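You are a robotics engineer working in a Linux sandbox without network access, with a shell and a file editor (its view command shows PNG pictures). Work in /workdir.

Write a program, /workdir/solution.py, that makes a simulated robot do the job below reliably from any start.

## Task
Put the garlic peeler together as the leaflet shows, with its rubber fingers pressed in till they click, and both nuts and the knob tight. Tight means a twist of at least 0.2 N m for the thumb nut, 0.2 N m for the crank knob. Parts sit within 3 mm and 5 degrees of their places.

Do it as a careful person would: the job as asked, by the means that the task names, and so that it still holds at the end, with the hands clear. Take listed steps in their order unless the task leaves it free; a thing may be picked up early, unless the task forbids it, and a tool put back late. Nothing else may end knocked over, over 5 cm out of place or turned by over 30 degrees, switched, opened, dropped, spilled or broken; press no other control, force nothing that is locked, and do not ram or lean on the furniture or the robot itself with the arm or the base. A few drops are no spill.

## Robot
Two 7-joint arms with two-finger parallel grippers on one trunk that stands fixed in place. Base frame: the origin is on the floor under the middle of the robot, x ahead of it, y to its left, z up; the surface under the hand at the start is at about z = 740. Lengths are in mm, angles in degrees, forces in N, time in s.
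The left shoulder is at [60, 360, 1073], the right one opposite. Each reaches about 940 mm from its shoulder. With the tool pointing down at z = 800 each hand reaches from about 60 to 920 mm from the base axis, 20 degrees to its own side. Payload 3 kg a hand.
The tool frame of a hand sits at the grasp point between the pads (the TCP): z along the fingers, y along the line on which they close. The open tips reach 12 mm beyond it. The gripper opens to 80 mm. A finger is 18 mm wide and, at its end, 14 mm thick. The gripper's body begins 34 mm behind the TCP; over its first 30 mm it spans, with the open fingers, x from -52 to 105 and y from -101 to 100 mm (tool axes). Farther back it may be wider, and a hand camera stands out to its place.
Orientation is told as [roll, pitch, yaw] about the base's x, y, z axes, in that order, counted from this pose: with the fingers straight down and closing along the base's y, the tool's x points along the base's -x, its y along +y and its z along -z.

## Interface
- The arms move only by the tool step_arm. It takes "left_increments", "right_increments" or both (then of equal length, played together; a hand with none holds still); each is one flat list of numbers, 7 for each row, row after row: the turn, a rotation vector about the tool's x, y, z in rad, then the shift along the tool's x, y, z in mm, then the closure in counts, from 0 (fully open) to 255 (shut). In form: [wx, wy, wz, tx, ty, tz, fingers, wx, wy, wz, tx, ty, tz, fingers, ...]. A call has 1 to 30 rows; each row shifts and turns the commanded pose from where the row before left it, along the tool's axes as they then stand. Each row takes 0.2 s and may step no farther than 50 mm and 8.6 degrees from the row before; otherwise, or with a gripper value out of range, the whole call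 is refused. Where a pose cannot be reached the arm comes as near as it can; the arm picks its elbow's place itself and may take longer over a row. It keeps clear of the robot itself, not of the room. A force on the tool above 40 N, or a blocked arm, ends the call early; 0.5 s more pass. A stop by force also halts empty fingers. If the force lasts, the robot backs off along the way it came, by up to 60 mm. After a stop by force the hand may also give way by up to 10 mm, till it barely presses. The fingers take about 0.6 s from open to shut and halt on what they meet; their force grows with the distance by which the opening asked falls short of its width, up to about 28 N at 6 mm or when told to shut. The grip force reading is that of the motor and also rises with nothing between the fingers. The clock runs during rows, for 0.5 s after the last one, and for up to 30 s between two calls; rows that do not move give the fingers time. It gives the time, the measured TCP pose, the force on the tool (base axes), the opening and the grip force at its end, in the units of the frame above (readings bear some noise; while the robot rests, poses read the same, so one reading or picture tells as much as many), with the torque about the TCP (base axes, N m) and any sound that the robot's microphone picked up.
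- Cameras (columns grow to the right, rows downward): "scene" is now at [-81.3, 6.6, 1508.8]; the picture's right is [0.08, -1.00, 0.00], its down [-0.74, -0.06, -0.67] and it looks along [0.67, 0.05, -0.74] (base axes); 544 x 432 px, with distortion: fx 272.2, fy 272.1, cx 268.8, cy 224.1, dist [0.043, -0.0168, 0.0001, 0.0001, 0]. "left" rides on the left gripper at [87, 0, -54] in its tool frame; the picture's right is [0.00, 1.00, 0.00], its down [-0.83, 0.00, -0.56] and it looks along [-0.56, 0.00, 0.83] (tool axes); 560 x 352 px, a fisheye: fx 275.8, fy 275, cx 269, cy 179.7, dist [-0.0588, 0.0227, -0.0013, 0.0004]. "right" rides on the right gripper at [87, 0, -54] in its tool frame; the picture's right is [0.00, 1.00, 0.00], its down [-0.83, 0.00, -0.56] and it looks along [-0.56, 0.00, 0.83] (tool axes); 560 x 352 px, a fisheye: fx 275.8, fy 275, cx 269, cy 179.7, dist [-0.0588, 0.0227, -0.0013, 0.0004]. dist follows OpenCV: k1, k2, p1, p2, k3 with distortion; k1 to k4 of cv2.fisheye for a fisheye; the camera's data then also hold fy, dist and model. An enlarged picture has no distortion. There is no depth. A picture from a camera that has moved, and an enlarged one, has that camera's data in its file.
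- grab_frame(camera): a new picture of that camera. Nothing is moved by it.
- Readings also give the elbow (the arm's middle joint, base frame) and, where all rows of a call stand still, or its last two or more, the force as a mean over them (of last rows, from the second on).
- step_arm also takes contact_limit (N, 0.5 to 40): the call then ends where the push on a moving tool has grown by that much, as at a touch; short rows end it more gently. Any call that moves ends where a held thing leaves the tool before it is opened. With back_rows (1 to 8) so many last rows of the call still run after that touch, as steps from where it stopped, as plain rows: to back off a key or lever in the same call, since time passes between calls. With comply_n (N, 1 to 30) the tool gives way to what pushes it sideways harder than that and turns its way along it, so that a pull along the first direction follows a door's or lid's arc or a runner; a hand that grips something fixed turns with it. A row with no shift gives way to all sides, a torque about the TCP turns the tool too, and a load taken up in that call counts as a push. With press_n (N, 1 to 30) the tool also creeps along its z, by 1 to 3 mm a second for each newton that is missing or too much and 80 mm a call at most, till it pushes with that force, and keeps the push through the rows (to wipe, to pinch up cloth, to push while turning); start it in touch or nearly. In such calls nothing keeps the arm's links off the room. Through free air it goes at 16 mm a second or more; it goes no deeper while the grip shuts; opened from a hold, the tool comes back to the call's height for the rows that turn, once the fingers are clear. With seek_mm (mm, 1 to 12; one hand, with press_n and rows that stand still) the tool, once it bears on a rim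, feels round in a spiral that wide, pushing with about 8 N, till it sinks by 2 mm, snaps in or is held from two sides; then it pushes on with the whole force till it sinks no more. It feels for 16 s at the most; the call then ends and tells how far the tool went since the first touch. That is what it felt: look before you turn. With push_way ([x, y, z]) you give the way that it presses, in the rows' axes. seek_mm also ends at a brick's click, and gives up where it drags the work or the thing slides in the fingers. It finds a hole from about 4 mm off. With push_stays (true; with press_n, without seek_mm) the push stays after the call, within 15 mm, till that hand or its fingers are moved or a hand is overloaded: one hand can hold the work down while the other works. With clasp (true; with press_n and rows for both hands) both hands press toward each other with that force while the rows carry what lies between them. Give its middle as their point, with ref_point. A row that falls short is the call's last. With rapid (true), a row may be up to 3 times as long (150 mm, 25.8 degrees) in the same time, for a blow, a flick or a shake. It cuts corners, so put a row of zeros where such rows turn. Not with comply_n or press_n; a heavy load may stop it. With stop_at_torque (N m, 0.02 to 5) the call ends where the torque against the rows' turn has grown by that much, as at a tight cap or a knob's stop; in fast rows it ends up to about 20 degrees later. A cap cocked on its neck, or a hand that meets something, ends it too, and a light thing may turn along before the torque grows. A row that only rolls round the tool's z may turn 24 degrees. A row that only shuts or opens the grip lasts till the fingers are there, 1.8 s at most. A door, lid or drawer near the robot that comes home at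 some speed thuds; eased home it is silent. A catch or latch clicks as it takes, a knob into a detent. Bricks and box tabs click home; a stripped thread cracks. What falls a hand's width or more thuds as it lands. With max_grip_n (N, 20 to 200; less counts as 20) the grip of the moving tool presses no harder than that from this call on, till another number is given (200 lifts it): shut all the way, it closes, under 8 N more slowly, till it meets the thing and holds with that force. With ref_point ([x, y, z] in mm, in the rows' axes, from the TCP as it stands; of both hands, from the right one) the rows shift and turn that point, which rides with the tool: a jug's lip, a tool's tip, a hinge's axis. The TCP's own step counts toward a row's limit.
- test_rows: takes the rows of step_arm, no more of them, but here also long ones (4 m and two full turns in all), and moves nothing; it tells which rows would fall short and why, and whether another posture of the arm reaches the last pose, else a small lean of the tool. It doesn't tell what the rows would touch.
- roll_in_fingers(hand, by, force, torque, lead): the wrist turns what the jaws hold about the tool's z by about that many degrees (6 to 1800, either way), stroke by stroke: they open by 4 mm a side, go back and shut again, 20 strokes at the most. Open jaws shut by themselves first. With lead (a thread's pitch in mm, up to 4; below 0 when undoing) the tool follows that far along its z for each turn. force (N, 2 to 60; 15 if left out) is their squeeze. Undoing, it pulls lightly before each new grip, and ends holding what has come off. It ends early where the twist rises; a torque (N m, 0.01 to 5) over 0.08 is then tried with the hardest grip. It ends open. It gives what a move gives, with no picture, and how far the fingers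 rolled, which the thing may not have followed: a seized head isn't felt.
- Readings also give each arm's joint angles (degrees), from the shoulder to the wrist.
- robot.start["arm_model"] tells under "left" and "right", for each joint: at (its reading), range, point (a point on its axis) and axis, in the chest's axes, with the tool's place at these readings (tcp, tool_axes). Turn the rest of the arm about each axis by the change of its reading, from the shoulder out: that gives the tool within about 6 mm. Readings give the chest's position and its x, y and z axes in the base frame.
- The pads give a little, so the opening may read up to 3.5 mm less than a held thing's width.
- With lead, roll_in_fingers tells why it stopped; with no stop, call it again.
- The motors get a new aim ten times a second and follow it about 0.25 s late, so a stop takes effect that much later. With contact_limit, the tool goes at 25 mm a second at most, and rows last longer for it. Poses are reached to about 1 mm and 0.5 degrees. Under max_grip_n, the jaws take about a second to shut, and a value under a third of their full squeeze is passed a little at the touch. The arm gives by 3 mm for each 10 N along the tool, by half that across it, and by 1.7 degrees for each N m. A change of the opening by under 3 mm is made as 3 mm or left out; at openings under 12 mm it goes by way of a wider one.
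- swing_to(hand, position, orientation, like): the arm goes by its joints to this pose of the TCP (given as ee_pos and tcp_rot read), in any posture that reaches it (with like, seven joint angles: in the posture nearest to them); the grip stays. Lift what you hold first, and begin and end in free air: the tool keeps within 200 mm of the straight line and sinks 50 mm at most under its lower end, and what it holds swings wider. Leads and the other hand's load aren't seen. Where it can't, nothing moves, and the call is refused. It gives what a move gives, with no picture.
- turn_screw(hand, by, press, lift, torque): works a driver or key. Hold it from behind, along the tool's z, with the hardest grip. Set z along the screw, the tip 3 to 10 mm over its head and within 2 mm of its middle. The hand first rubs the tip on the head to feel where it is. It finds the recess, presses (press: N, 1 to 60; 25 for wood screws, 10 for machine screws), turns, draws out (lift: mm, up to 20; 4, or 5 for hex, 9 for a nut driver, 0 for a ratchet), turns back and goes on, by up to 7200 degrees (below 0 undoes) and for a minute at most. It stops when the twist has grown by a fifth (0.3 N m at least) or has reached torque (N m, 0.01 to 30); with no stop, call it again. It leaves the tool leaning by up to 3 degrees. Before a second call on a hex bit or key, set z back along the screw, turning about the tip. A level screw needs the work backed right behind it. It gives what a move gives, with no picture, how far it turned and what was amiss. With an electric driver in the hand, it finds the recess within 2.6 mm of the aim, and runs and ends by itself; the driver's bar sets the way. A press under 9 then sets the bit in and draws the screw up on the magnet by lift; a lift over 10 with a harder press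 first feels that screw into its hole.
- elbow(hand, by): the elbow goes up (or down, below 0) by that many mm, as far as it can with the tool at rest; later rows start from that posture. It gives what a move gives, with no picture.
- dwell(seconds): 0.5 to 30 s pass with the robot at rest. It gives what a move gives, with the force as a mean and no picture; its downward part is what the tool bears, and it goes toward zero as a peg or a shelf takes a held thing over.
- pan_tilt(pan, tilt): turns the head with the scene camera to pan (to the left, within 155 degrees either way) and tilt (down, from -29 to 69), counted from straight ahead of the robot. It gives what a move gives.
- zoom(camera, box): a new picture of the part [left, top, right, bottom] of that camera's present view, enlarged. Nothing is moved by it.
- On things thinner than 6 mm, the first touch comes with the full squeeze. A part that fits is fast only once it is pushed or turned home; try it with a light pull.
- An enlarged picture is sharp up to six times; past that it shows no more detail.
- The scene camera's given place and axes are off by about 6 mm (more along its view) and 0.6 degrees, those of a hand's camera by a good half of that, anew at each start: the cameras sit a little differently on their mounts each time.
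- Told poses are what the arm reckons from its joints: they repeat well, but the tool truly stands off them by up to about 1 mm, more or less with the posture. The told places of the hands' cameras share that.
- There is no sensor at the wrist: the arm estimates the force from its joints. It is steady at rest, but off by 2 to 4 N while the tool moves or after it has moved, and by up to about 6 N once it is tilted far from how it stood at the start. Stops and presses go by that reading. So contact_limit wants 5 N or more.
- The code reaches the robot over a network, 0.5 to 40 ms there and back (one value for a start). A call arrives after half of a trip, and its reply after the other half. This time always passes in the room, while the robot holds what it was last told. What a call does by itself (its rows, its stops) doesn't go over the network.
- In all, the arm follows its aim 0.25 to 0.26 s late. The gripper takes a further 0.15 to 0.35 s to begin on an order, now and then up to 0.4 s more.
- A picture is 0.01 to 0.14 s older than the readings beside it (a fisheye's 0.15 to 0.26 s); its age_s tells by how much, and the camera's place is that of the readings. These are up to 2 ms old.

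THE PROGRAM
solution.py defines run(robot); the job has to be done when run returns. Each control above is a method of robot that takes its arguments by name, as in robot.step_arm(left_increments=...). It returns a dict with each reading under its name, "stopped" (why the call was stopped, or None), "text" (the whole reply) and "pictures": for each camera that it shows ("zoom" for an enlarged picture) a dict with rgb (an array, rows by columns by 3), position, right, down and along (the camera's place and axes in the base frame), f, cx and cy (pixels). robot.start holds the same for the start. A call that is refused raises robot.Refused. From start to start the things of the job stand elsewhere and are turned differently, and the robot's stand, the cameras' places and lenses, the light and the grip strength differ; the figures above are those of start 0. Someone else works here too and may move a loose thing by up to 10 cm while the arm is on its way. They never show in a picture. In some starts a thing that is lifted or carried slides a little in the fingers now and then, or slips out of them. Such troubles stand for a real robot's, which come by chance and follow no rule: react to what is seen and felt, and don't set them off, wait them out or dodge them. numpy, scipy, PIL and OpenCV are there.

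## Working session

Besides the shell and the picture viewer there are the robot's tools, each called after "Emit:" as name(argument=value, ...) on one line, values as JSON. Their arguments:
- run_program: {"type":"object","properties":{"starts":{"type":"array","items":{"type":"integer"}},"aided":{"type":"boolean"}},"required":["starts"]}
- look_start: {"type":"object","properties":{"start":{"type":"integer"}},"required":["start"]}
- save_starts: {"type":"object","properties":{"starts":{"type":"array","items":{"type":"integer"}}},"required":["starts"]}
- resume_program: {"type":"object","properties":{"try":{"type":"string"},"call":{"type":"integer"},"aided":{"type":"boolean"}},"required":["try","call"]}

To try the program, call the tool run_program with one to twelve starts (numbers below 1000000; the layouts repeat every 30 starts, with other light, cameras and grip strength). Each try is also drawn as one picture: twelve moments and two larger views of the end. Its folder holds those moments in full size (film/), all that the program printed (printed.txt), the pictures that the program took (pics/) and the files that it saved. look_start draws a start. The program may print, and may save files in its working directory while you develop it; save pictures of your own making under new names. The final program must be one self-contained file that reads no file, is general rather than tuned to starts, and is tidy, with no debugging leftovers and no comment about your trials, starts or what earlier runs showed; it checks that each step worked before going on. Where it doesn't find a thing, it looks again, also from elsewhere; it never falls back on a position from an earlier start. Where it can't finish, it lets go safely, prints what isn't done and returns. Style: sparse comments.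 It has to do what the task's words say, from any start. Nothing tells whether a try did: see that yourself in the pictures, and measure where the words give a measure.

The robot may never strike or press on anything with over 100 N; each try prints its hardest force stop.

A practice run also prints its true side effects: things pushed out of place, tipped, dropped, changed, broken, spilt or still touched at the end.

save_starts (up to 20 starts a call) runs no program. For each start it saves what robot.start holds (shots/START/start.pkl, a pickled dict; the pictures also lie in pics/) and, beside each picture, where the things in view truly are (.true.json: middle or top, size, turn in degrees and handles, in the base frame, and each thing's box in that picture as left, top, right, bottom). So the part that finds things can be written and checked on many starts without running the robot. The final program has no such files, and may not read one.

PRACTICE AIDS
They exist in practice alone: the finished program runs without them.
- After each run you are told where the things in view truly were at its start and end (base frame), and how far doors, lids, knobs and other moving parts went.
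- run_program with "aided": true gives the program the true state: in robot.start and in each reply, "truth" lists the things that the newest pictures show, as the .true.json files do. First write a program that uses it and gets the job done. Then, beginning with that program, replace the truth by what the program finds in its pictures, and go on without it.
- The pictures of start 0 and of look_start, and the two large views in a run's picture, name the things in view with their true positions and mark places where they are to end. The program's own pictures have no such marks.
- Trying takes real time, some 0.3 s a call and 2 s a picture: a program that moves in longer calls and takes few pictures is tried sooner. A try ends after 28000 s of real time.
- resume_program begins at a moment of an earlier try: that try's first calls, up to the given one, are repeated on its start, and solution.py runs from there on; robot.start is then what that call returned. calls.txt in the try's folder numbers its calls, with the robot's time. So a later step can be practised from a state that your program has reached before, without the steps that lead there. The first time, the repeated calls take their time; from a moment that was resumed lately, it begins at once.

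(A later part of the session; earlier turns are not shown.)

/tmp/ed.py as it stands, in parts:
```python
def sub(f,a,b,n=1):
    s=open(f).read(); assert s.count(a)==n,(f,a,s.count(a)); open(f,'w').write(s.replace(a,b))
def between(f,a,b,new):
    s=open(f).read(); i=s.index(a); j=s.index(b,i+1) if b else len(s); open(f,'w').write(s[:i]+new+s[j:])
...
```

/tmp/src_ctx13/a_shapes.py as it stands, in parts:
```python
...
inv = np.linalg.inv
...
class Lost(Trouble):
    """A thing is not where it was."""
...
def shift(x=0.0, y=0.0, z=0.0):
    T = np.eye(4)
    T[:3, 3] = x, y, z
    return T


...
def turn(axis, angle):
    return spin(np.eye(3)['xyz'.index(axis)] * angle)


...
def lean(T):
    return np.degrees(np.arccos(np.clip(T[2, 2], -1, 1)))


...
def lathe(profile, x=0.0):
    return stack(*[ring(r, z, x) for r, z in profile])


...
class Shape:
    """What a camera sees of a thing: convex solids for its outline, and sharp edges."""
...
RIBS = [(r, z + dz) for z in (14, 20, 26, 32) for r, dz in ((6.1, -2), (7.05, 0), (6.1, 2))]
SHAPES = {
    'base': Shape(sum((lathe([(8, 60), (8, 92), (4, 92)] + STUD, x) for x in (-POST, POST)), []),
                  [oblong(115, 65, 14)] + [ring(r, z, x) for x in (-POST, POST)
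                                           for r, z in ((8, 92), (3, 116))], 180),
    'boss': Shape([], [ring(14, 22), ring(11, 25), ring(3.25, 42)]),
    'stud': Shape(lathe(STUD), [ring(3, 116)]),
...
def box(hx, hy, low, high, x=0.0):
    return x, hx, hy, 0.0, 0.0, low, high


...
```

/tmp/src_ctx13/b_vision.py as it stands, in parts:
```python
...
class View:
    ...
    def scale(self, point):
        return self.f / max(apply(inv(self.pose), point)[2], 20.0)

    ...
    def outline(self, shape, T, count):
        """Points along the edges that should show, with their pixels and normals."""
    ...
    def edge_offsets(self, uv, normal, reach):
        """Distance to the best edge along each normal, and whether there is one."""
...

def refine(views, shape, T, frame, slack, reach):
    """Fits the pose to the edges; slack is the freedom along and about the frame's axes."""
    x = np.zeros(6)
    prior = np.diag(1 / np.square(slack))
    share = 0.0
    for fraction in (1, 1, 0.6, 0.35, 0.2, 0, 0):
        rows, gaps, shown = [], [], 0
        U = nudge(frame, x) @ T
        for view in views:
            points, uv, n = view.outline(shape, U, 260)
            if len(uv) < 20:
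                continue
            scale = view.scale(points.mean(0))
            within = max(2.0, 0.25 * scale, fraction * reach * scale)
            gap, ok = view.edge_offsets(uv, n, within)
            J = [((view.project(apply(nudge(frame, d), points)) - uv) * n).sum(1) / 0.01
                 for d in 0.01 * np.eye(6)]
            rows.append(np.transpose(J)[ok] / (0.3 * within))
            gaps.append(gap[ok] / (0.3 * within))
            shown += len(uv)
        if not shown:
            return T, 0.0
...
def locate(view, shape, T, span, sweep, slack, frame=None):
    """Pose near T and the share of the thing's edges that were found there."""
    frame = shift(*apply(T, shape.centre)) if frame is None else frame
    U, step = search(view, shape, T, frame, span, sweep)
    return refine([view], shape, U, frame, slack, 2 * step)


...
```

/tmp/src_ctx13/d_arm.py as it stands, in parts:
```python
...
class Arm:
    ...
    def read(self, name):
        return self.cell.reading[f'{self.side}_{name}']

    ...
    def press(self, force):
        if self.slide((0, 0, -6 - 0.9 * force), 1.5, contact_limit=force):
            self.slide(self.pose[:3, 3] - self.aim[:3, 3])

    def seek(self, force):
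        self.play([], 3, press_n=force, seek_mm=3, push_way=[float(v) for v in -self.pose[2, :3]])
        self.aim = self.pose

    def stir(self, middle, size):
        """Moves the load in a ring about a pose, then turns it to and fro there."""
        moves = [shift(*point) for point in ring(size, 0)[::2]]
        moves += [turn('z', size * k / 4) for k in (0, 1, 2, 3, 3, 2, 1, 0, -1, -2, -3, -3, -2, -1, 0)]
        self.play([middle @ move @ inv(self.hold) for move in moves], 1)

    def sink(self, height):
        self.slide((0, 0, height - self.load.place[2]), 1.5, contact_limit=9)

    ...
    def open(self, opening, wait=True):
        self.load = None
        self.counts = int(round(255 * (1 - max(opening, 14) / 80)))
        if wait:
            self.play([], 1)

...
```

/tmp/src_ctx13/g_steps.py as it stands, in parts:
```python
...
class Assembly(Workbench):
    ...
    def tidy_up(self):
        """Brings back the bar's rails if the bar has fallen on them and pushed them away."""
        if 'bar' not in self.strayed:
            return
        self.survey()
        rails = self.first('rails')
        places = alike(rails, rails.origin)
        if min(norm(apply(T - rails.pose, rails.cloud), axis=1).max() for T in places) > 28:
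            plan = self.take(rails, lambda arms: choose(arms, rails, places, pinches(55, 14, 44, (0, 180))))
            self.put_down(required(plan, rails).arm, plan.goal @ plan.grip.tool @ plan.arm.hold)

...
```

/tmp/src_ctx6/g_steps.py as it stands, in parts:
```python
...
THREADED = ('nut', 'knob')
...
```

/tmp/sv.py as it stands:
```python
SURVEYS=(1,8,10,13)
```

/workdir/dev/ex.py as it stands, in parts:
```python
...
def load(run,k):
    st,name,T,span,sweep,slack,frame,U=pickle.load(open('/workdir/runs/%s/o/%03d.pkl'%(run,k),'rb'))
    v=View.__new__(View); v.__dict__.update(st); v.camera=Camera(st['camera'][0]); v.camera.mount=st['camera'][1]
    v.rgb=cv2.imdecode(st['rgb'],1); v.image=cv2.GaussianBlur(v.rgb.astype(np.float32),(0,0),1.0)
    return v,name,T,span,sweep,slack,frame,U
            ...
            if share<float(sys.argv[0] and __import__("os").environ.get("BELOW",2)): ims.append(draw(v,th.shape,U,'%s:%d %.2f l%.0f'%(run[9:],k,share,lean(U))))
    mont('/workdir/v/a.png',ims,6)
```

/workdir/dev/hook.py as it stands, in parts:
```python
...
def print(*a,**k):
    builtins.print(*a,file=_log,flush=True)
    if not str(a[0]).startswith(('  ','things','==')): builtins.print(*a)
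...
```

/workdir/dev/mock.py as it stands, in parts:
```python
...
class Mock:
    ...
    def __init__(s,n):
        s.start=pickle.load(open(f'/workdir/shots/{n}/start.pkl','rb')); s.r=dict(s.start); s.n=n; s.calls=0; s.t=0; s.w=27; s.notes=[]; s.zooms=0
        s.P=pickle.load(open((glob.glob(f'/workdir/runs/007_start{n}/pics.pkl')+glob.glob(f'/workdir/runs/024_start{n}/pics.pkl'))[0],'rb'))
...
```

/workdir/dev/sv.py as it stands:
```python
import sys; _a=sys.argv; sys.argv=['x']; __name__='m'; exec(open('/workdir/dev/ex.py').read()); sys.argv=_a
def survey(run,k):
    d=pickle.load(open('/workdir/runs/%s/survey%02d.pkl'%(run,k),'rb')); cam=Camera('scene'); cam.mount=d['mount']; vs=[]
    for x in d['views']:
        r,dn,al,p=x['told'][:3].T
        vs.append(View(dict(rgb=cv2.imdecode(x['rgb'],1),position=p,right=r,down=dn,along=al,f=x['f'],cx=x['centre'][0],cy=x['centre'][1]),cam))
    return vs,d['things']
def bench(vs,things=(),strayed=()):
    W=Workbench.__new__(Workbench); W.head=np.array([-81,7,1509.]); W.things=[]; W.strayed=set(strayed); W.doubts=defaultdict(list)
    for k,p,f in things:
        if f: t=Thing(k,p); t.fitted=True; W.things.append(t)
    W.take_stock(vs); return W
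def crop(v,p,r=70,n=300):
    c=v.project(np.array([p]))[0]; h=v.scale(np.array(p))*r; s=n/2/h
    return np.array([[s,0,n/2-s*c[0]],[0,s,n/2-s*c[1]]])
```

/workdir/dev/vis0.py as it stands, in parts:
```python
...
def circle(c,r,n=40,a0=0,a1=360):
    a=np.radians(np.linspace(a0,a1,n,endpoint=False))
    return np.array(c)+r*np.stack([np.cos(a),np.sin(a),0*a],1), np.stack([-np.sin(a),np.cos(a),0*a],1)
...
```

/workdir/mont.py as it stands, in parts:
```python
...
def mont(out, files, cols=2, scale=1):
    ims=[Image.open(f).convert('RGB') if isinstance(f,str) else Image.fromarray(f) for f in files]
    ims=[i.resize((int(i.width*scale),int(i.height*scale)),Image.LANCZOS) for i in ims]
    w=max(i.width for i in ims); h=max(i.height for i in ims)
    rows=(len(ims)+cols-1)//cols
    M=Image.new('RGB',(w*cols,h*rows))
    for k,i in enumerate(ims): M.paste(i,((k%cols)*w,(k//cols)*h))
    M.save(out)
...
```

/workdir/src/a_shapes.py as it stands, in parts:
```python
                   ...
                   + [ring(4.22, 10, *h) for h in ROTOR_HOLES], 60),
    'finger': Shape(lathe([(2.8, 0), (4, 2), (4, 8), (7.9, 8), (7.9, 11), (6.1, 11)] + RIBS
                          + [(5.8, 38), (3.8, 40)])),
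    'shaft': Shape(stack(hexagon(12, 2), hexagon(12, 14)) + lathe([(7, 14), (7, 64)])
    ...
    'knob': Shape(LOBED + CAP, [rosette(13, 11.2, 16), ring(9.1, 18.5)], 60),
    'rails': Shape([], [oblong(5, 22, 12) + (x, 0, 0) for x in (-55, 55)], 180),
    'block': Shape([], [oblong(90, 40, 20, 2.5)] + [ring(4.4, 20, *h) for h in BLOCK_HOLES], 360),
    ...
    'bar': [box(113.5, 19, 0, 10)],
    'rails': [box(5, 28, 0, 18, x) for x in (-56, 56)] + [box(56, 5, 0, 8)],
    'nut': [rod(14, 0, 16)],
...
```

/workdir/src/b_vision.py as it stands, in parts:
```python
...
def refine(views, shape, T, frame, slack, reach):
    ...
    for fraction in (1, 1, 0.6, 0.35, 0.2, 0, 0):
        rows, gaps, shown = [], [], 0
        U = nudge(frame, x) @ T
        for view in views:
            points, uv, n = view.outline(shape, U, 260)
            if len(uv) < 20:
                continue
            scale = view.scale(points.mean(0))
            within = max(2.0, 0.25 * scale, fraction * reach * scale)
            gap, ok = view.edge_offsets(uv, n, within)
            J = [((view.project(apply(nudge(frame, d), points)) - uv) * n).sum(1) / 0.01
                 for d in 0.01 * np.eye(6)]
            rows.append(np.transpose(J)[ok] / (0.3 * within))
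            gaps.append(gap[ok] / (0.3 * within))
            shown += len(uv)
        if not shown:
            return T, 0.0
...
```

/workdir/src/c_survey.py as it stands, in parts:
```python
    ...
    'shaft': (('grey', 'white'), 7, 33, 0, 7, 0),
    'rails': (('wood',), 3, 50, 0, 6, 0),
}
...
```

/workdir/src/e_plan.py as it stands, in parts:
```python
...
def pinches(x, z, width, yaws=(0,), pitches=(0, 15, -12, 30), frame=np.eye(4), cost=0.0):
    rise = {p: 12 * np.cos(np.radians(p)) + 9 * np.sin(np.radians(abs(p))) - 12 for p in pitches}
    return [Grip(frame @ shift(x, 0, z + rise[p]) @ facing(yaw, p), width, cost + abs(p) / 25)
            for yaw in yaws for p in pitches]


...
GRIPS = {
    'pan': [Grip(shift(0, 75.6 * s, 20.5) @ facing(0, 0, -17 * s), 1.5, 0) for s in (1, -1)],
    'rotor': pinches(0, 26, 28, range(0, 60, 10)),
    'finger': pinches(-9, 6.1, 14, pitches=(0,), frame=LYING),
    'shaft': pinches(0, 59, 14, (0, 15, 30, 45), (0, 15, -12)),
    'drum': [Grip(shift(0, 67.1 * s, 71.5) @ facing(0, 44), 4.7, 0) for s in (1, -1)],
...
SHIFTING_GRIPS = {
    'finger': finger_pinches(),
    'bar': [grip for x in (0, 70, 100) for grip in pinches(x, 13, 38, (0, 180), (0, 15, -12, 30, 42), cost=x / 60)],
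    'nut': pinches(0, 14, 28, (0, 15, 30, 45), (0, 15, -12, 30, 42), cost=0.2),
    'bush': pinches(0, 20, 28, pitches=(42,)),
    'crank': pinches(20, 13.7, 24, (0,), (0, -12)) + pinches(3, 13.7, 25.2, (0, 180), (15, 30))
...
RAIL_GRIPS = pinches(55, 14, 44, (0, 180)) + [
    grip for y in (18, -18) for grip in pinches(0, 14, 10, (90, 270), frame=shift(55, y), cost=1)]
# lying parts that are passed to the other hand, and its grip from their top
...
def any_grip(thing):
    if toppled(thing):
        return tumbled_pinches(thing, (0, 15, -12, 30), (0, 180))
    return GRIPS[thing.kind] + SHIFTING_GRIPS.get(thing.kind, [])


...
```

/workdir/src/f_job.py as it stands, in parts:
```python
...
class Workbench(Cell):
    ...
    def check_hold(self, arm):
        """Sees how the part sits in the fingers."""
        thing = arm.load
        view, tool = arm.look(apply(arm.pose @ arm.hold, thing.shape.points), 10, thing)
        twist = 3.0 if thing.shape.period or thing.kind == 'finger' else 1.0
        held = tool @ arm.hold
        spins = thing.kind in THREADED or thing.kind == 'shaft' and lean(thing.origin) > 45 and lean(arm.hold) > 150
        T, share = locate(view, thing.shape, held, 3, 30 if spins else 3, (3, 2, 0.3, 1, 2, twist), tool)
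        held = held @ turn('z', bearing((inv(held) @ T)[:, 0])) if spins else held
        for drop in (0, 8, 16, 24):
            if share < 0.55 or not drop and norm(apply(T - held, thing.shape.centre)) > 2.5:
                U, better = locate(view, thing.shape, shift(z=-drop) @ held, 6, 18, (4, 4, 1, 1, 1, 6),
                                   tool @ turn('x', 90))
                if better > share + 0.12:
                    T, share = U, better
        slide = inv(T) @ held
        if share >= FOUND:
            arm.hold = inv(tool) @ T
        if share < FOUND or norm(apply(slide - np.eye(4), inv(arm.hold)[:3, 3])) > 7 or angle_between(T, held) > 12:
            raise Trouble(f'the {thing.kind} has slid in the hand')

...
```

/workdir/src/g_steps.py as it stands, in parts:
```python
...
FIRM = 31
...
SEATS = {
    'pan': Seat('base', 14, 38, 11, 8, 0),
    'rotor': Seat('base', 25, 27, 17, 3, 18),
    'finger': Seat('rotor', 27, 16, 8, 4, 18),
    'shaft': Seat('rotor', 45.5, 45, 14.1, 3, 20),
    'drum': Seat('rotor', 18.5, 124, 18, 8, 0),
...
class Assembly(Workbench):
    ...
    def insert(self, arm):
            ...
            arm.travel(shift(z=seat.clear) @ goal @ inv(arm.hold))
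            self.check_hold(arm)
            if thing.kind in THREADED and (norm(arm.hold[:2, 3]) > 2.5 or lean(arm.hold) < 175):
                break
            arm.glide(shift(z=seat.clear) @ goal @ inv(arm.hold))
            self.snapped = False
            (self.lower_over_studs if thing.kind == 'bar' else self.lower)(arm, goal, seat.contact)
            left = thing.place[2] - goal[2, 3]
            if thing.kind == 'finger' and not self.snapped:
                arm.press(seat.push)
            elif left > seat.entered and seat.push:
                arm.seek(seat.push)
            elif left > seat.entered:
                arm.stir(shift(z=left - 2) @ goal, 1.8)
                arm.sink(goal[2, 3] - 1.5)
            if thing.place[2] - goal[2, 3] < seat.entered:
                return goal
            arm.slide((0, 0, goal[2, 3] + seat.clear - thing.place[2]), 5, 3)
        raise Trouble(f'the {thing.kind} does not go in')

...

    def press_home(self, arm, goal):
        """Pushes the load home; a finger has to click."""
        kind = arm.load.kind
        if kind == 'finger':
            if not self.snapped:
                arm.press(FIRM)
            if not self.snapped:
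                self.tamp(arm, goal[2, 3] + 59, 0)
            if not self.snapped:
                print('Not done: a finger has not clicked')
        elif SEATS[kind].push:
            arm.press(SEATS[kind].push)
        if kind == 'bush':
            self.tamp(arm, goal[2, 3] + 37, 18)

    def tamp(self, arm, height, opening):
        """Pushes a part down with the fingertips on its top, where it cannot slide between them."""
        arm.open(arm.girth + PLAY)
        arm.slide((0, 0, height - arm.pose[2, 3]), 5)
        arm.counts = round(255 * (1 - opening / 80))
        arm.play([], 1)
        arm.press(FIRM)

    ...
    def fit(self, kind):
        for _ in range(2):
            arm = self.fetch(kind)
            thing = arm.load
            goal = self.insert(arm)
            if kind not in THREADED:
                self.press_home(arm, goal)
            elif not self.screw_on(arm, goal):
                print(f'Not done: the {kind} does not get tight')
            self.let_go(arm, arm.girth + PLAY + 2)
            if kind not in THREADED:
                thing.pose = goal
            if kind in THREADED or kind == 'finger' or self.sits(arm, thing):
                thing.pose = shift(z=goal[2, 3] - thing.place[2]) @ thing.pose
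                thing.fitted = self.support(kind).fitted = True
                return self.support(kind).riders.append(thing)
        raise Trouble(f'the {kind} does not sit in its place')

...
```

```bash
cd /workdir; sed -n '175,200p' src/b_vision.py; grep -n "^RIBS" -A2 src/a_shapes.py; cat > /tmp/s4.py <<'EOF'
exec(open('/workdir/dev/sv.py').read())
ims=[]
for run,k in (('043_start130',59),('043_start130',68),('043_start130',86),('043_start130',116),('043_start122',47),('043_start122',39),('043_start126',112),('043_start104',30)):
    v,name,T,span,sweep,slack,frame,U=load(run,k); sh=SHAPES['finger']
    pts,uv,n=v.outline(sh,U,260); sc=v.scale(pts.mean(0)); gap,ok=v.edge_offsets(uv,n,max(2,.25*sc))
    c=(uv.min(0)+uv.max(0))/2; z=2.2
    im=cv2.warpAffine(np.clip(v.rgb*1.6,0,255).astype(np.uint8),np.array([[z,0,150-z*c[0]],[0,z,280-z*c[1]]]),(300,560),flags=cv2.INTER_CUBIC)
    for u,g,o in zip(uv,gap,ok):
        p=((u-c)*z+(150,280))*8; cv2.circle(im,(int(p[0]),int(p[1])),7,(0,255,255) if o and abs(g)<.7*max(2,.25*sc) else (255,0,255),-1,cv2.LINE_AA,3)
    H=inv(frame)@U; print(run,k,H[:3,3],H[:3,2].round(3)*57,sc)
    cv2.putText(im,'%s %d'%(run[-3:],k),(3,14),0,.5,(255,255,255),1); ims.append(im)
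mont('/workdir/v/a.png',ims,8)
EOF
timeout 100 python /tmp/s4.py
```

```text
            rows.append(np.transpose(J)[ok] / (0.3 * within))
            gaps.append(gap[ok] / (0.3 * within))
            shown += len(uv)
        if not shown:
            return T, 0.0
        J, gap, dx = np.vstack(rows), np.concatenate(gaps), np.zeros(6)
        for _ in range(6):
            weighted = J.T / (1 + np.square(gap - J @ dx)) * 0.1
            dx = np.linalg.solve(weighted @ J + prior, weighted @ gap - prior @ x)
        x += dx
        share = np.sum(np.abs(gap - J @ dx) < 1.6) / shown
    return nudge(frame, x) @ T, share


def locate(view, shape, T, span, sweep, slack, frame=None):
    """Pose near T and the share of the thing's edges that were found there."""
    frame = shift(*apply(T, shape.centre)) if frame is None else frame
    U, step = search(view, shape, T, frame, span, sweep)
    return refine([view], shape, U, frame, slack, 2 * step)


def best_of(fits, enough=1.0):
    """The fit with the largest share; one that is good enough ends the search."""
    best = (None, -np.inf)
    for fit in fits:
        best = fit if fit[1] > best[1] else best
162:RIBS = [(r, z + dz) for z in (14, 20, 26, 32) for r, dz in ((6.1, -2), (7.05, 0), (6.1, 2))]
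163-
164-SHAPES = {
043_start130 59 [-0.4  0.3 34.9] [  0.1   0.3 -57. ] 8.991507800827252
043_start130 68 [-1.2  0.4 35.2] [  1.5  -0.2 -57. ] 8.019116110578421
043_start130 86 [-0.8  0.4 34.8] [ -0.2  -0.3 -57. ] 7.996011169616941
043_start130 116 [ 0.1  0.5 35.1] [  0.9  -0.1 -57. ] 9.139534049346526
043_start122 47 [ 0.2  1.1 35. ] [ -0.7  -0.2 -57. ] 8.075430357814351
043_start122 39 [ 0.4  1.  35. ] [  0.9  -0.1 -57. ] 8.213978337624145
043_start126 112 [-2.5 -0.6 38.1] [ -3.7  -0.1 -56.9] 8.202254436255561
043_start104 30 [-1.7 -0.2 35.3] [  0.5   0.1 -57. ] 7.9806458277168515
```

View /workdir/v/a.png

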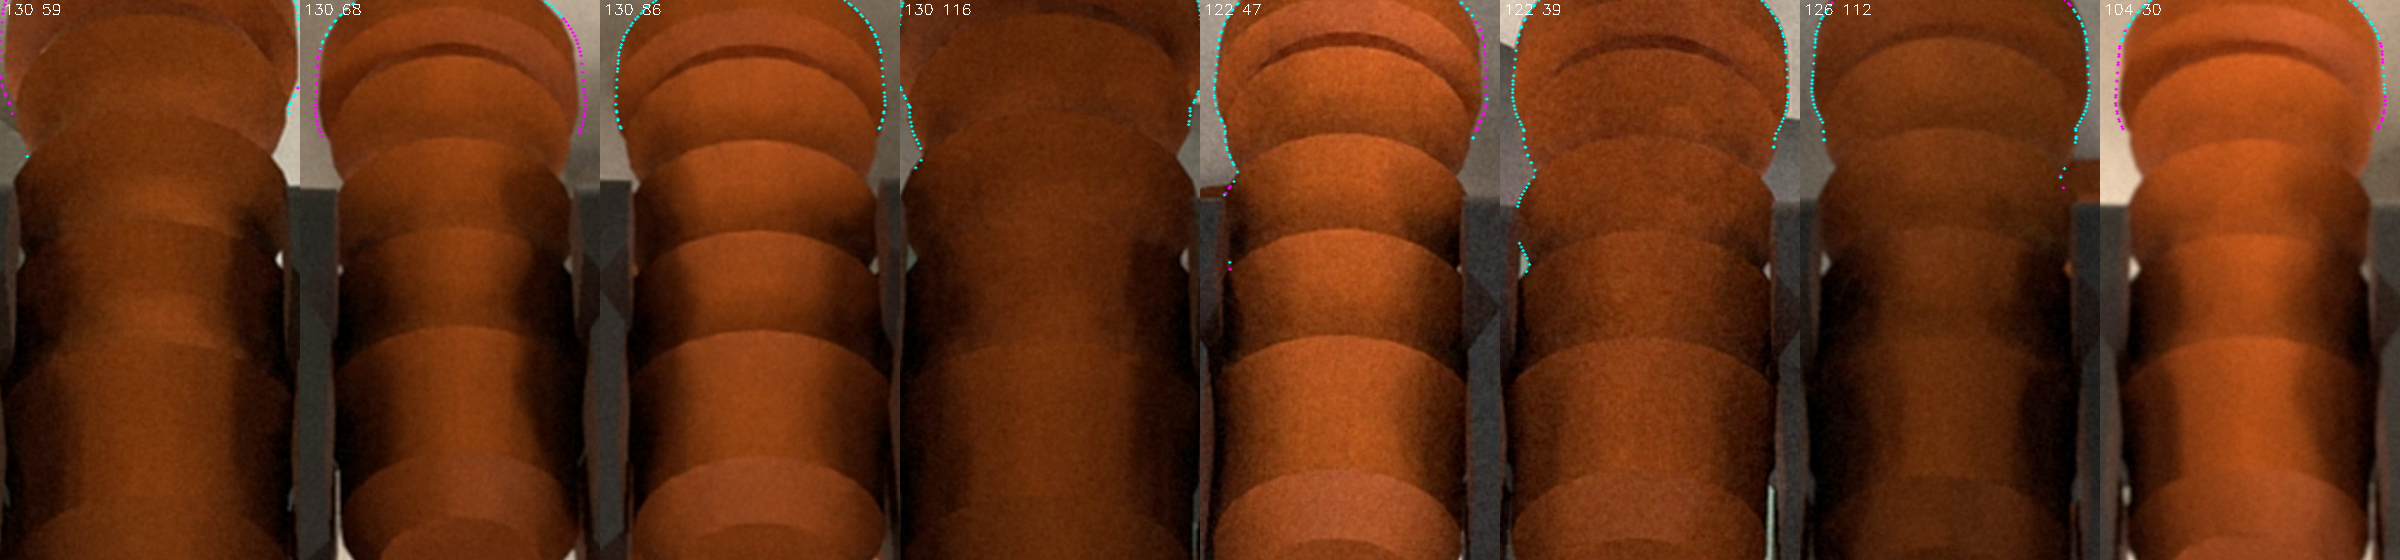

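```bash
cd /workdir; cat > /tmp/s5.py <<'EOF'
exec(open('/workdir/dev/sv.py').read())
def fing(r): return Shape(lathe([(2.8, 0), (4, 2), (4, 8), (r, 8), (r, 11), (6.1, 11)] + RIBS + [(5.8, 38), (3.8, 40)]))
RS=(7.3,7.4,7.5,7.6,7.7,7.8,7.9,8.0); SH=[fing(r) for r in RS]
for run in ('043_start130','043_start126','043_start122','043_start109'):
    L=open('/workdir/runs/%s/log.txt'%run).read().split('\n')
    for i,l in enumerate(L):
        m=re.match(r'  \[(\d+)\] (.) check_hold finger share ([\d.]+)',l)
        if not m or 'check_hold' in L[i-1] and 'lower' not in ''.join(L[i+1:i+4]): continue
        v,name,T,span,sweep,slack,frame,U=load(run,int(m[1]))
        if span!=3 or lean(inv(frame)@T)<150: continue
        res=[locate(v,s,T,span,sweep,slack,frame) for s in SH]; b=int(np.argmax([x[1] for x in res])); H=inv(frame)@res[b][0]
        print(run[-3:],m[1],m[2],' '.join('%.2f'%x[1] for x in res),RS[b],H[:3,3],'%.1f'%(H[0,2]*57),flush=True)
EOF
timeout 400 python /tmp/s5.py
```

```text
130 58 l 0.60 0.57 0.63 0.74 0.79 0.69 0.60 0.59 7.7 [-0.1  0.4 34.6] 0.4
130 59 l 0.61 0.60 0.72 0.75 0.79 0.73 0.58 0.61 7.7 [-0.2  0.3 34.7] 0.3
130 67 r 0.54 0.63 0.81 0.93 0.90 0.67 0.58 0.50 7.6 [-0.6  0.2 34.8] 1.6
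130 68 r 0.58 0.68 0.80 0.89 0.86 0.68 0.59 0.52 7.6 [-0.7  0.2 35. ] 1.5
130 76 l 0.61 0.56 0.65 0.82 0.81 0.70 0.58 0.52 7.6 [ 0.1  0.4 34.7] 1.2
130 77 l 0.54 0.58 0.66 0.69 0.78 0.63 0.59 0.56 7.7 [-0.4  0.4 35.1] 0.5
130 85 r 0.55 0.53 0.67 0.71 0.80 0.73 0.61 0.62 7.7 [-1.3  0.4 35.1] -0.0
130 86 r 0.45 0.48 0.55 0.53 0.57 0.64 0.92 1.00 8.0 [-1.1  0.4 35. ] -0.3
130 98 l 0.49 0.56 0.72 0.83 0.72 0.57 0.49 0.47 7.6 [ 0.6  0.4 35.3] 1.3
130 100 l 0.49 0.45 0.44 0.43 0.51 0.67 0.69 0.63 7.9 [-1.8  0.3 38.1] -4.5
130 115 l 0.62 0.59 0.65 0.72 0.76 0.73 0.68 0.59 7.7 [-0.3  0.5 35.5] 0.5
130 116 l 0.53 0.40 0.50 0.62 0.64 0.84 0.99 0.97 7.9 [ 0.1  0.5 35.1] 0.9
126 66 l 0.53 0.59 0.68 0.73 0.71 0.64 0.62 0.47 7.6 [ 0.5 -0.6 35.7] 1.1
126 67 l 0.54 0.60 0.66 0.73 0.79 0.59 0.53 0.51 7.7 [ 0.  -0.5 36. ] 0.7
126 76 l 0.48 0.61 0.64 0.71 0.76 0.68 0.63 0.47 7.7 [ 0.6 -0.7 34.5] 0.3
126 77 l 0.54 0.58 0.58 0.57 0.62 0.99 1.00 0.98 7.9 [ 0.9 -0.7 34.2] 0.7
126 85 r 0.59 0.57 0.66 0.71 0.77 0.67 0.60 0.56 7.7 [-0.7 -0.6 35.2] 0.0
126 86 r 0.53 0.59 0.64 0.73 0.80 0.68 0.61 0.59 7.7 [-0.8 -0.7 35.3] -0.0
126 97 r 0.63 0.52 0.55 0.62 0.70 0.72 0.59 0.58 7.8 [-0.4 -0.7 35.8] -1.1
126 98 r 0.52 0.53 0.61 0.69 0.73 0.72 0.51 0.53 7.7 [-0.4 -0.7 35.7] -1.0
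126 110 l 0.51 0.58 0.68 0.76 0.74 0.62 0.53 0.48 7.6 [ 0.  -0.6 35.3] 1.2
126 112 l 0.41 0.41 0.41 0.42 0.54 0.67 0.70 0.53 7.9 [-2.5 -0.6 38.1] -3.7
126 123 l 0.61 0.53 0.60 0.67 0.73 0.69 0.63 0.58 7.7 [-0.2 -0.5 35.7] -0.1
126 124 l 0.43 0.57 0.65 0.71 0.78 0.73 0.68 0.55 7.7 [-0.3 -0.5 35.7] -0.3
122 29 l 0.55 0.60 0.65 0.76 0.82 0.64 0.59 0.56 7.7 [-0.6  0.3 35.4] 0.7
122 30 l 0.50 0.46 0.56 0.53 0.56 0.73 0.99 0.97 7.9 [-0.3  0.4 35.1] 0.9
122 38 r 0.60 0.61 0.62 0.68 0.78 0.71 0.70 0.60 7.7 [-0.1  1.  35.4] 0.2
122 39 r 0.55 0.50 0.55 0.58 0.60 0.87 0.99 0.92 7.9 [ 0.4  1.  35. ] 0.8
122 46 r 0.47 0.56 0.57 0.68 0.75 0.76 0.67 0.53 7.8 [ 0.2  1.  35. ] -0.5
122 47 r 0.49 0.59 0.66 0.70 0.70 0.73 0.59 0.59 7.8 [ 0.2  1.  35. ] -0.6
122 56 l 0.58 0.54 0.65 0.72 0.79 0.75 0.63 0.57 7.7 [ 0.4  0.1 34.6] -0.2
122 57 l 0.50 0.57 0.51 0.60 0.57 0.66 0.99 0.99 8.0 [ 0.5  0.1 34.5] -0.4
122 69 l 0.51 0.63 0.68 0.76 0.78 0.77 0.58 0.58 7.7 [-0.7  0.4 34.9] -0.2
122 70 l 0.53 0.65 0.75 0.87 0.88 0.67 0.65 0.55 7.7 [ 0.   0.4 35.3] 1.1
122 84 r 0.59 0.63 0.60 0.68 0.78 0.72 0.69 0.55 7.7 [ 0.2  0.7 35.1] 0.5
122 85 r 0.54 0.54 0.49 0.57 0.57 0.66 0.93 0.92 7.9 [ 0.5  0.7 34.7] 1.0
109 29 r 0.54 0.50 0.56 0.68 0.75 0.82 0.84 0.64 7.9 [-0.1 -0.4 34.9] -0.9
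109 30 r 0.55 0.55 0.47 0.60 0.74 0.86 0.85 0.62 7.8 [ 0.2 -0.4 34.7] -0.7
109 38 l 0.53 0.53 0.63 0.68 0.91 0.93 0.77 0.64 7.8 [-0.5 -0.4 35.7] 0.5
109 39 l 0.55 0.56 0.62 0.62 0.61 0.87 0.99 0.97 7.9 [-0.2 -0.5 35.4] 0.9
109 46 l 0.57 0.60 0.64 0.72 0.85 0.87 0.80 0.64 7.8 [-0.5 -0.7 35.3] -0.0
109 47 l 0.55 0.55 0.60 0.70 0.79 0.87 0.78 0.62 7.8 [-0.5 -0.6 35.3] -0.1
109 59 l 0.52 0.54 0.61 0.68 0.89 0.89 0.67 0.57 7.7 [ 1.  -0.5 35.4] 1.1
109 60 l 0.62 0.53 0.56 0.55 0.61 0.99 1.00 0.97 7.9 [ 0.9 -0.5 35.4] 1.0
109 72 l 0.59 0.51 0.58 0.68 0.91 0.93 0.76 0.66 7.8 [-0.2 -0.4 34.4] 0.1
109 73 l 0.45 0.54 0.57 0.66 0.93 0.92 0.83 0.65 7.7 [ 0.1 -0.4 34.1] 0.6
109 108 r 0.55 0.54 0.58 0.68 0.83 0.90 0.83 0.64 7.8 [-0.1 -0.1 35.9] -0.2
109 109 r 0.39 0.38 0.40 0.49 0.48 0.55 0.85 0.94 8.0 [ 0.  -0.1 35.7] -0.3
```

```bash
cd /workdir; sed -n '/^class Shape/,/^def /p' src/a_shapes.py | head -40; cat > /tmp/s6.py <<'EOF'
exec(open('/workdir/dev/sv.py').read())
src=open('/workdir/src/b_vision.py').read()
src=src[src.index('def refine('):src.index('def locate(')].replace('0.25 * scale','PL * scale'); exec(src)
def fing(r): return Shape(lathe([(2.8, 0), (4, 2), (4, 8), (r, 8), (r, 11), (6.1, 11)] + RIBS + [(5.8, 38), (3.8, 40)]))
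S=fing(7.8)
for run,ks in (('043_start130',(58,59,67,68,85,86,98,116)),('043_start126',(66,67,97,110,124)),('043_start122',(29,30,47,57)),('043_start106',(84,)),('038_start75',(55,)),('038_start91',(47,)),('037_start62',(63,77,100)),('037_start66',(62,87))):
    for k in ks:
        v,name,T,span,sweep,slack,frame,U=load(run,k)
        if span!=3: continue
        o=''
        for PL in (0.45,0.6):
            A,a=locate(v,S,T,span,sweep,slack,frame); B,b=locate(v,S,T,6,18,(4,4,1,1,1,6),frame@turn('x',90))
            f=lambda X:'(%5.1f %4.1f %5.1f)'%((inv(frame)@X)[0,3],(inv(frame)@X)[2,3],(inv(frame)@X)[0,2]*57)
            o+=' | %.2f %s %.2f %s'%(a,f(A),b,f(B))
        print(run[-3:],'%3d'%k,f(T),o,flush=True)
EOF
timeout 400 python /tmp/s6.py
```

```text
class Shape:
    """What a camera sees of a thing: convex solids for its outline, and sharp edges."""

    def __init__(self, solids=(), edges=(), period=0):
        self.solids = list(solids)
        self.edges = np.concatenate([sides(e) if len(e) > 2 else [e] for e in edges] + [np.zeros((0, 2, 3))])
        self.points = np.vstack(self.solids + list(edges))
        self.centre = (self.points.min(0) + self.points.max(0)) / 2
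        self.radius = norm(self.points - self.centre, axis=1).max()
        self.period = period
        self.faces = [ConvexHull(solid).equations for solid in self.solids if np.ptp(solid[:, 2]) > 0]

    def hides(self, points, eye):
        rays = (eye - points) / norm(eye - points, axis=1)[:, None]
        hidden = np.zeros(len(points), bool)
        for faces in self.faces:
            toward = rays @ faces[:, :3].T + 1e-12
            t = -(points @ faces[:, :3].T + faces[:, 3] + 0.05) / toward
            hidden |= np.where(toward < 0, t, 0).max(1).clip(0) < np.where(toward > 0, t, np.inf).min(1)
        return hidden


# ---------------------------------------------------------------- the parts

POST = 98.0
HANDLE = 65.6
SHAFT_HOLE = 62.0
ROTOR_HOLES = [41.0 * np.array([np.cos(a), np.sin(a)]) for a in np.radians(60 * np.arange(6))]
BLOCK_HOLES = [(x, y) for x in (-70, -30, 10) for y in (-22, 22)]
STUD = [(4, 104), (4, 114.5), (3, 116)]
CRANK_SIDE = [(-12.5, 6.7), (-6.6, 12.6), (6.6, 12.6), (68.2, 8.6), (76, 3.1)]
CRANK_PLATE = np.array([(x, y, 11.8) for x, y in CRANK_SIDE] + [(x, -y, 11.8) for x, y in CRANK_SIDE[::-1]])
LOBED = star([(14.5, 12.5, 5.8), (14.5, 12.5, 14.7), (13, 11.2, 16)]) + lathe([(13, 4.4), (12.5, 14.7), (11.2, 16)])
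CAP = lathe([(10.3, 16), (10.3, 17.4), (9.1, 18.5)])
COLLAR = lathe([(8, 0), (8, 5)])
RIBS = [(r, z + dz) for z in (14, 20, 26, 32) for r, dz in ((6.1, -2), (7.05, 0), (6.1, 2))]

SHAPES = {
    'base': Shape(sum((lathe([(8, 60), (8, 92), (4, 92)] + STUD, x) for x in (-POST, POST)), []),
                  [oblong(115, 65, 14)] + [ring(r, z, x) for x in (-POST, POST)
130  58 (  0.4 34.6   0.1)  | 0.99 ( -0.2 34.7   0.3) 0.91 ( -0.5 35.2  -0.9) | 1.00 ( -0.2 34.7   0.3) 0.99 ( -0.5 35.2  -0.9)
130  59 ( -0.3 34.8   0.2)  | 1.00 ( -0.3 34.8   0.2) 0.97 ( -0.4 35.0  -0.3) | 1.00 ( -0.2 34.8   0.2) 1.00 ( -0.4 34.9  -0.1)
130  67 ( -0.7 34.8   0.2)  | 0.93 ( -0.9 35.0   1.6) 1.00 ( -1.3 35.4   1.0) | 1.00 ( -0.9 35.0   1.6) 1.00 ( -1.1 35.2   1.3)
130  68 ( -1.0 35.1   1.6)  | 0.88 ( -1.1 35.2   1.5) 1.00 ( -1.8 36.1  -0.0) | 1.00 ( -1.1 35.2   1.5) 1.00 ( -1.7 36.0   0.1)
130  85 ( -0.1 35.2  -0.1)  | 0.99 ( -1.4 35.2  -0.1) 0.99 ( -1.5 35.3  -0.3) | 0.99 ( -1.4 35.2  -0.1) 0.99 ( -1.4 35.2  -0.2)
130  86 ( -1.5 35.3  -0.2)  | 0.89 ( -0.7 35.0  -0.8) 1.00 (  0.1 33.6   1.9) | 1.00 ( -0.9 35.0  -0.7) 1.00 ( -0.0 33.7   1.6)
130  98 (  0.6 35.3  -0.0)  | 0.83 (  0.2 35.6   1.1) 0.93 ( -0.6 36.8  -1.6) | 0.99 (  0.2 35.5   1.2) 1.00 ( -0.6 36.8  -1.6)
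130 116 ( -0.4 35.6   0.2)  | 0.99 (  0.1 35.2   0.5) 1.00 (  0.7 34.2   2.7) | 0.99 (  0.1 35.3   0.3) 1.00 (  0.8 34.1   2.8)
126  66 (  0.4 35.7  -0.1)  | 0.87 (  0.1 35.9   0.8) 0.76 ( -2.3 32.4  12.9) | 0.98 (  0.1 35.9   0.9) 0.81 ( -2.3 32.4  13.0)
126  67 (  0.2 36.0   0.7)  | 0.94 ( -0.1 36.1   0.6) 0.96 ( -0.6 36.9  -0.8) | 1.00 ( -0.0 36.1   0.7) 1.00 ( -0.6 36.8  -0.6)
126  97 (  0.3 35.7  -0.2)  | 0.94 ( -0.3 35.7  -1.0) 0.99 ( -0.1 35.5  -0.6) | 1.00 ( -0.3 35.7  -0.9) 0.99 ( -0.1 35.4  -0.4)
126 110 ( -0.1 35.4   0.1)  | 0.78 ( -0.3 35.6   0.9) 0.87 ( -1.3 36.9  -1.4) | 0.95 ( -0.3 35.6   0.9) 0.94 ( -1.3 36.9  -1.6)
126 124 ( -0.2 35.7  -0.3)  | 0.99 ( -0.4 35.8  -0.4) 0.91 ( -0.8 36.4  -1.6) | 1.00 ( -0.3 35.8  -0.4) 0.97 ( -0.7 36.3  -1.5)
122  29 ( -0.1 35.4   0.1)  | 0.99 ( -0.7 35.5   0.6) 0.99 ( -0.6 35.3   1.0) | 1.00 ( -0.7 35.5   0.6) 1.00 ( -0.6 35.2   1.2)
122  30 ( -0.9 35.6   0.5)  | 0.99 ( -0.2 35.3   0.4) 0.99 (  0.5 34.0   2.8) | 0.98 ( -0.3 35.3   0.3) 0.98 (  0.6 34.0   2.9)
122  47 (  0.2 35.0  -0.6)  | 0.88 (  0.3 35.0  -0.6) 0.90 (  0.3 35.0  -0.7) | 0.96 (  0.3 35.0  -0.6) 0.95 (  0.3 35.0  -0.7)
122  57 (  0.2 34.7  -0.5)  | 0.96 (  0.8 34.4  -0.6) 1.00 (  1.6 33.1   2.0) | 1.00 (  0.8 34.5  -0.6) 1.00 (  1.6 33.2   2.0)
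106  84 ( 11.2  6.0 -57.0)  | 0.37 ( 12.1  5.7 -56.8) 0.99 (  8.9  7.6 -56.6) | 0.50 ( 12.1  5.5 -56.7) 0.97 (  8.9  7.5 -56.6)
t75  55 ( -0.3 35.5   0.5)  | 0.29 (  3.1 35.3  -1.7) 1.00 (-11.4 35.4  16.6) | 0.34 (  3.0 35.3  -1.5) 1.00 (-11.4 35.4  16.6)
t91  47 ( -1.0 35.3   1.7)  | 0.52 (  0.0 35.2   2.7) 0.89 (  4.5 32.8  -5.3) | 0.62 (  0.1 35.2   2.7) 0.89 (  4.5 32.8  -5.2)
t62  63 (  0.4 35.0   0.1)  | 0.85 (  0.2 35.3   1.3) 0.93 ( -0.6 36.5  -1.4) | 1.00 (  0.3 35.3   1.4) 0.99 ( -0.5 36.5  -1.4)
t62  77 ( -0.8 35.4   0.3)  | 0.49 (  1.1 35.4  -0.3) 0.99 ( -1.0 37.7  -0.8) | 0.61 (  1.1 35.4  -0.4) 0.99 ( -1.0 37.7  -0.7)
t62 100 (  0.3 33.7   0.2)  | 0.60 ( -0.6 33.7  -2.1) 0.99 (  5.2 27.8  -2.1) | 0.65 ( -0.7 33.7  -2.0) 0.99 (  5.2 27.8  -2.1)
t66  62 (  0.1 35.2   1.3)  | 0.60 (  1.4 35.5   3.6) 0.98 ( -0.6 38.2  -0.9) | 0.67 (  1.2 35.6   3.7) 1.00 ( -0.5 38.2  -0.8)
t66  87 ( -0.5 34.9  -0.2)  | 0.84 ( -0.3 35.1   1.2) 1.00 ( -0.7 35.7   0.2) | 1.00 ( -0.3 35.1   1.3) 1.00 ( -0.6 35.6   0.4)
```

```bash
cd /workdir; cat > /tmp/e3.py <<'EOF'
exec(open('/tmp/ed.py').read())
sub(A,"""    def __init__(self, solids=(), edges=(), period=0):
""","""    def __init__(self, solids=(), edges=(), period=0, tolerance=0.25):
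""")
sub(A,"        self.period = period\n","        self.period, self.tolerance = period, tolerance\n")
sub(A,"(7.9, 8), (7.9, 11)","(7.8, 8), (7.8, 11)")
sub(A,"+ [(5.8, 38), (3.8, 40)])),","+ [(5.8, 38), (3.8, 40)]), tolerance=0.45),")
sub(A,"for x in (-55, 55)], 180)","for x in (-RAIL, RAIL)], 180)")
sub(A,"for x in (-56, 56)] + [box(56, 5, 0, 8)]","for x in (-RAIL, RAIL)] + [box(RAIL, 5, 0, 8)]")
sub(A,"HANDLE = 65.6\n","RAIL = 60.4\nHANDLE = 65.6\n")
sub(B,"max(2.0, 0.25 * scale,","max(2.0, shape.tolerance * scale,")
sub(C,"(('wood',), 3, 50, 0, 6, 0)","(('wood',), 3, 55, 0, 6, 0)")
sub(E,"pinches(55, 14, 44,","pinches(RAIL, 14, 44,")
sub(E,"frame=shift(55, y)","frame=shift(RAIL, y)")
sub(E,"(0, 15, -12, 30, 42), cost=x / 60)]","(0, 15, -12, 30, 42), cost=x / 30)]")
sub(E,"""    return GRIPS[thing.kind] + SHIFTING_GRIPS.get(thing.kind, [])
""","""    # taken by its end, the bar would sag and drag its rails along
    return GRIPS[thing.kind] + ([] if thing.riders else SHIFTING_GRIPS.get(thing.kind, []))
""")
sub(F,"""        for drop in (0, 8, 16, 24):
            if share < 0.55 or not drop""","""        sure = 0.8 if thing.kind == 'finger' else 0.55
        for drop in (0, 8, 16, 24):
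            if share < sure or not drop""")
sub(G,"""            if thing.kind == 'finger' and not self.snapped:
                arm.press(seat.push)
            elif left > seat.entered and seat.push:
                arm.seek(seat.push)
            elif left > seat.entered:
                arm.stir(shift(z=left - 2) @ goal, 1.8)
                arm.sink(goal[2, 3] - 1.5)
""","""            if left > seat.entered and not seat.push:
                arm.stir(shift(z=left - 2) @ goal, 1.8)
                arm.sink(goal[2, 3] - 1.5)
            elif left > seat.entered and thing.kind != 'finger':
                arm.seek(min(seat.push, 20))
            if thing.kind in ('finger', 'bush') and not self.snapped:
                arm.press(seat.push)
""")
between(G,"    def press_home(self, arm, goal):","    def tamp(",'''    def press_home(self, arm, goal):
        kind = arm.load.kind
        if kind == 'bush':
            self.tamp(arm, goal[2, 3] + 37, 18)
        elif kind == 'finger':
            if not self.snapped:
                arm.press(FIRM)
            if not self.snapped:
                self.tamp(arm, goal[2, 3] + 59, 0)
        elif SEATS[kind].push:
            arm.press(SEATS[kind].push)

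''')
sub(G,"""            if kind not in THREADED:
                thing.pose = goal
""","""            if kind == 'finger' and not self.snapped:
                raise Lost(thing, 'has not clicked')
            if kind not in THREADED:
                thing.pose = goal
""")
EOF
python /tmp/e3.py; sed -n '/def insert/,/def lower_over/p' src/g_steps.py; python dev/mk.py 16; (timeout 1500 python dev/mock.py 17 6 0 1 2 3 4 5 7 8 > /tmp/m1.txt 2>&1 &) ; (timeout 1500 python dev/mock.py 10 9 11 12 13 14 15 16 18 19 > /tmp/m2.txt 2>&1 &); sleep 420; cat /tmp/m1.txt /tmp/m2.txt
```

```text
    def insert(self, arm):
        """Brings the load down into its place, or onto its thread; returns that place."""
        thing = arm.load
        seat = SEATS[thing.kind]
        if self.on_thread(thing):
            goal = shift(*thing.place[:2], TABLE + seat.height)
            arm.sink(goal[2, 3] - 1.5)
            return goal
        for attempt in range(3):
            self.check_hold(arm)
            goal = self.best_goal(arm, thing, Grip(inv(arm.hold), arm.girth, 0))
            if goal is None:
                break
            if attempt or not self.sighted:
                goal = self.sight_seat(arm, thing.kind, goal, inv(arm.hold))
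            arm.travel(shift(z=seat.clear) @ goal @ inv(arm.hold))
            self.check_hold(arm)
            if thing.kind in THREADED and (norm(arm.hold[:2, 3]) > 2.5 or lean(arm.hold) < 175):
                break
            arm.glide(shift(z=seat.clear) @ goal @ inv(arm.hold))
            self.snapped = False
            (self.lower_over_studs if thing.kind == 'bar' else self.lower)(arm, goal, seat.contact)
            left = thing.place[2] - goal[2, 3]
            if left > seat.entered and not seat.push:
                arm.stir(shift(z=left - 2) @ goal, 1.8)
                arm.sink(goal[2, 3] - 1.5)
            elif left > seat.entered and thing.kind != 'finger':
                arm.seek(min(seat.push, 20))
            if thing.kind in ('finger', 'bush') and not self.snapped:
                arm.press(seat.push)
            if thing.place[2] - goal[2, 3] < seat.entered:
                return goal
            arm.slide((0, 0, goal[2, 3] + seat.clear - thing.place[2]), 5, 3)
        raise Trouble(f'the {thing.kind} does not go in')

    def lower_over_studs(self, arm, goal, contact):
17 47s calls 488 zooms 142 t 1082 ba:l PUT pa:l ro:l fi:r fi:r fi:l fi:l PUT fi:r fi:l PUT fi:l fi:r PUT fi:l sh:l dr:l ba:l nu:l nu:r bu:r cr:l kn:l
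6 47s calls 485 zooms 139 t 1065 ba:l PUT pa:l ro:r fi:r fi:r fi:l fi:l PUT fi:l fi:l PUT fi:r fi:r PUT fi:r sh:l dr:l ba:l nu:l nu:l bu:l cr:l kn:l
0 48s calls 467 zooms 138 t 1012 pa:l ro:l fi:r fi:r fi:l fi:r PUT fi:r fi:l PUT fi:r fi:l PUT fi:r sh:l dr:r ba:l nu:l nu:r bu:l cr:l kn:l
1 60s calls 516 zooms 144 t 1150 ba:l PUT bu:l PUT pa:l ro:r fi:r fi:r fi:l fi:l PUT fi:r fi:l PUT fi:r dr:r PUT fi:l PUT fi:r sh:l dr:r ba:l nu:r nu:r bu:r cr:l kn:l
     REACH left [ 325.   26.  901.   -0.   -0. -136.] in travel<measure<take<fetch
2 49s calls 517 zooms 143 t 1178 ba:r PUT pa:l ro:r fi:r fi:l fi:l fi:r fi:r PUT fi:r dr:l PUT fi:r PUT fi:l sh:l dr:l ba:r nu:l nu:r bu:l cr:l PUT cr:r kn:r
3 42s calls 460 zooms 137 t 1011 pa:l ro:l fi:r fi:l fi:l fi:l fi:l fi:l PUT fi:r sh:l dr:r ba:r PUT ba:l nu:l nu:r bu:l cr:l kn:r
4 45s calls 480 zooms 140 t 1054 ba:l PUT pa:l ro:l fi:r fi:l fi:l fi:l fi:l PUT fi:l fi:r PUT fi:r sh:l dr:l ba:l nu:l nu:l bu:r cr:l kn:l
     HIT left -1 at [704.  83. 838.] in slide<press<press_home
     HIT left -2 at [704.  83. 835.] in slide<let_go
5 37s calls 460 zooms 136 t 1029 ba:r PUT pa:l ro:l fi:r fi:r fi:r fi:l fi:r fi:l PUT fi:l sh:l dr:r ba:l nu:l nu:r bu:l cr:l kn:l
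10 55s calls 497 zooms 142 t 1126 ba:l PUT pa:l ro:l fi:r fi:l fi:r fi:l fi:l PUT fi:l sh:l PUT fi:l PUT fi:l sh:l dr:r ba:l nu:l nu:r bu:r cr:l kn:l
9 55s calls 499 zooms 140 t 1129 ba:r PUT pa:l ro:l fi:r fi:l fi:l fi:l PUT fi:l fi:l PUT fi:l fi:r PUT fi:l sh:l dr:l ba:r nu:l nu:r bu:l cr:l kn:r
11 51s calls 476 zooms 140 t 1051 pa:l ro:l fi:l fi:l fi:l fi:l PUT fi:r fi:l PUT fi:r fi:l PUT fi:r sh:l dr:r ba:l nu:l nu:r bu:r cr:l kn:r
     HIT left -1 at [627.  86. 830.] in slide<press<press_home
12 57s calls 492 zooms 141 t 1114 pa:l ro:r fi:r fi:l fi:r fi:r PUT fi:r fi:r PUT fi:r dr:r PUT fi:r PUT fi:r sh:l dr:r ba:l nu:r nu:r bu:l cr:l kn:l
     HIT left -1 at [613.   1. 844.] in slide<press<press_home
     HIT left -4 at [613.   1. 836.] in slide<let_go
13 45s calls 460 zooms 138 t 1028 pa:r ro:r fi:r fi:l fi:l fi:r fi:l PUT fi:r fi:r PUT fi:l sh:l dr:l ba:r nu:l nu:r bu:r cr:l kn:l
14 41s calls 472 zooms 137 t 1048 ba:l PUT pa:l ro:r fi:l fi:l fi:r fi:l fi:l PUT fi:l fi:r PUT fi:l sh:r dr:r ba:l nu:l nu:r bu:r cr:l kn:l
15 46s calls 475 zooms 139 t 1052 ba:r PUT pa:l ro:l fi:r fi:r fi:l fi:l fi:r PUT fi:l fi:l PUT fi:l sh:l dr:r ba:r nu:l nu:l bu:l cr:l kn:l
     HIT left 1 at [677. 226. 792.] in travel<take<fetch
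16 64s calls 501 zooms 140 t 1124 ba:r PUT pa:l ro:l fi:l fi:r fi:l fi:r PUT fi:l fi:l PUT fi:l fi:l PUT fi:r sh:l dr:r ba:r nu:l nu:r bu:r cr:l kn:r
```

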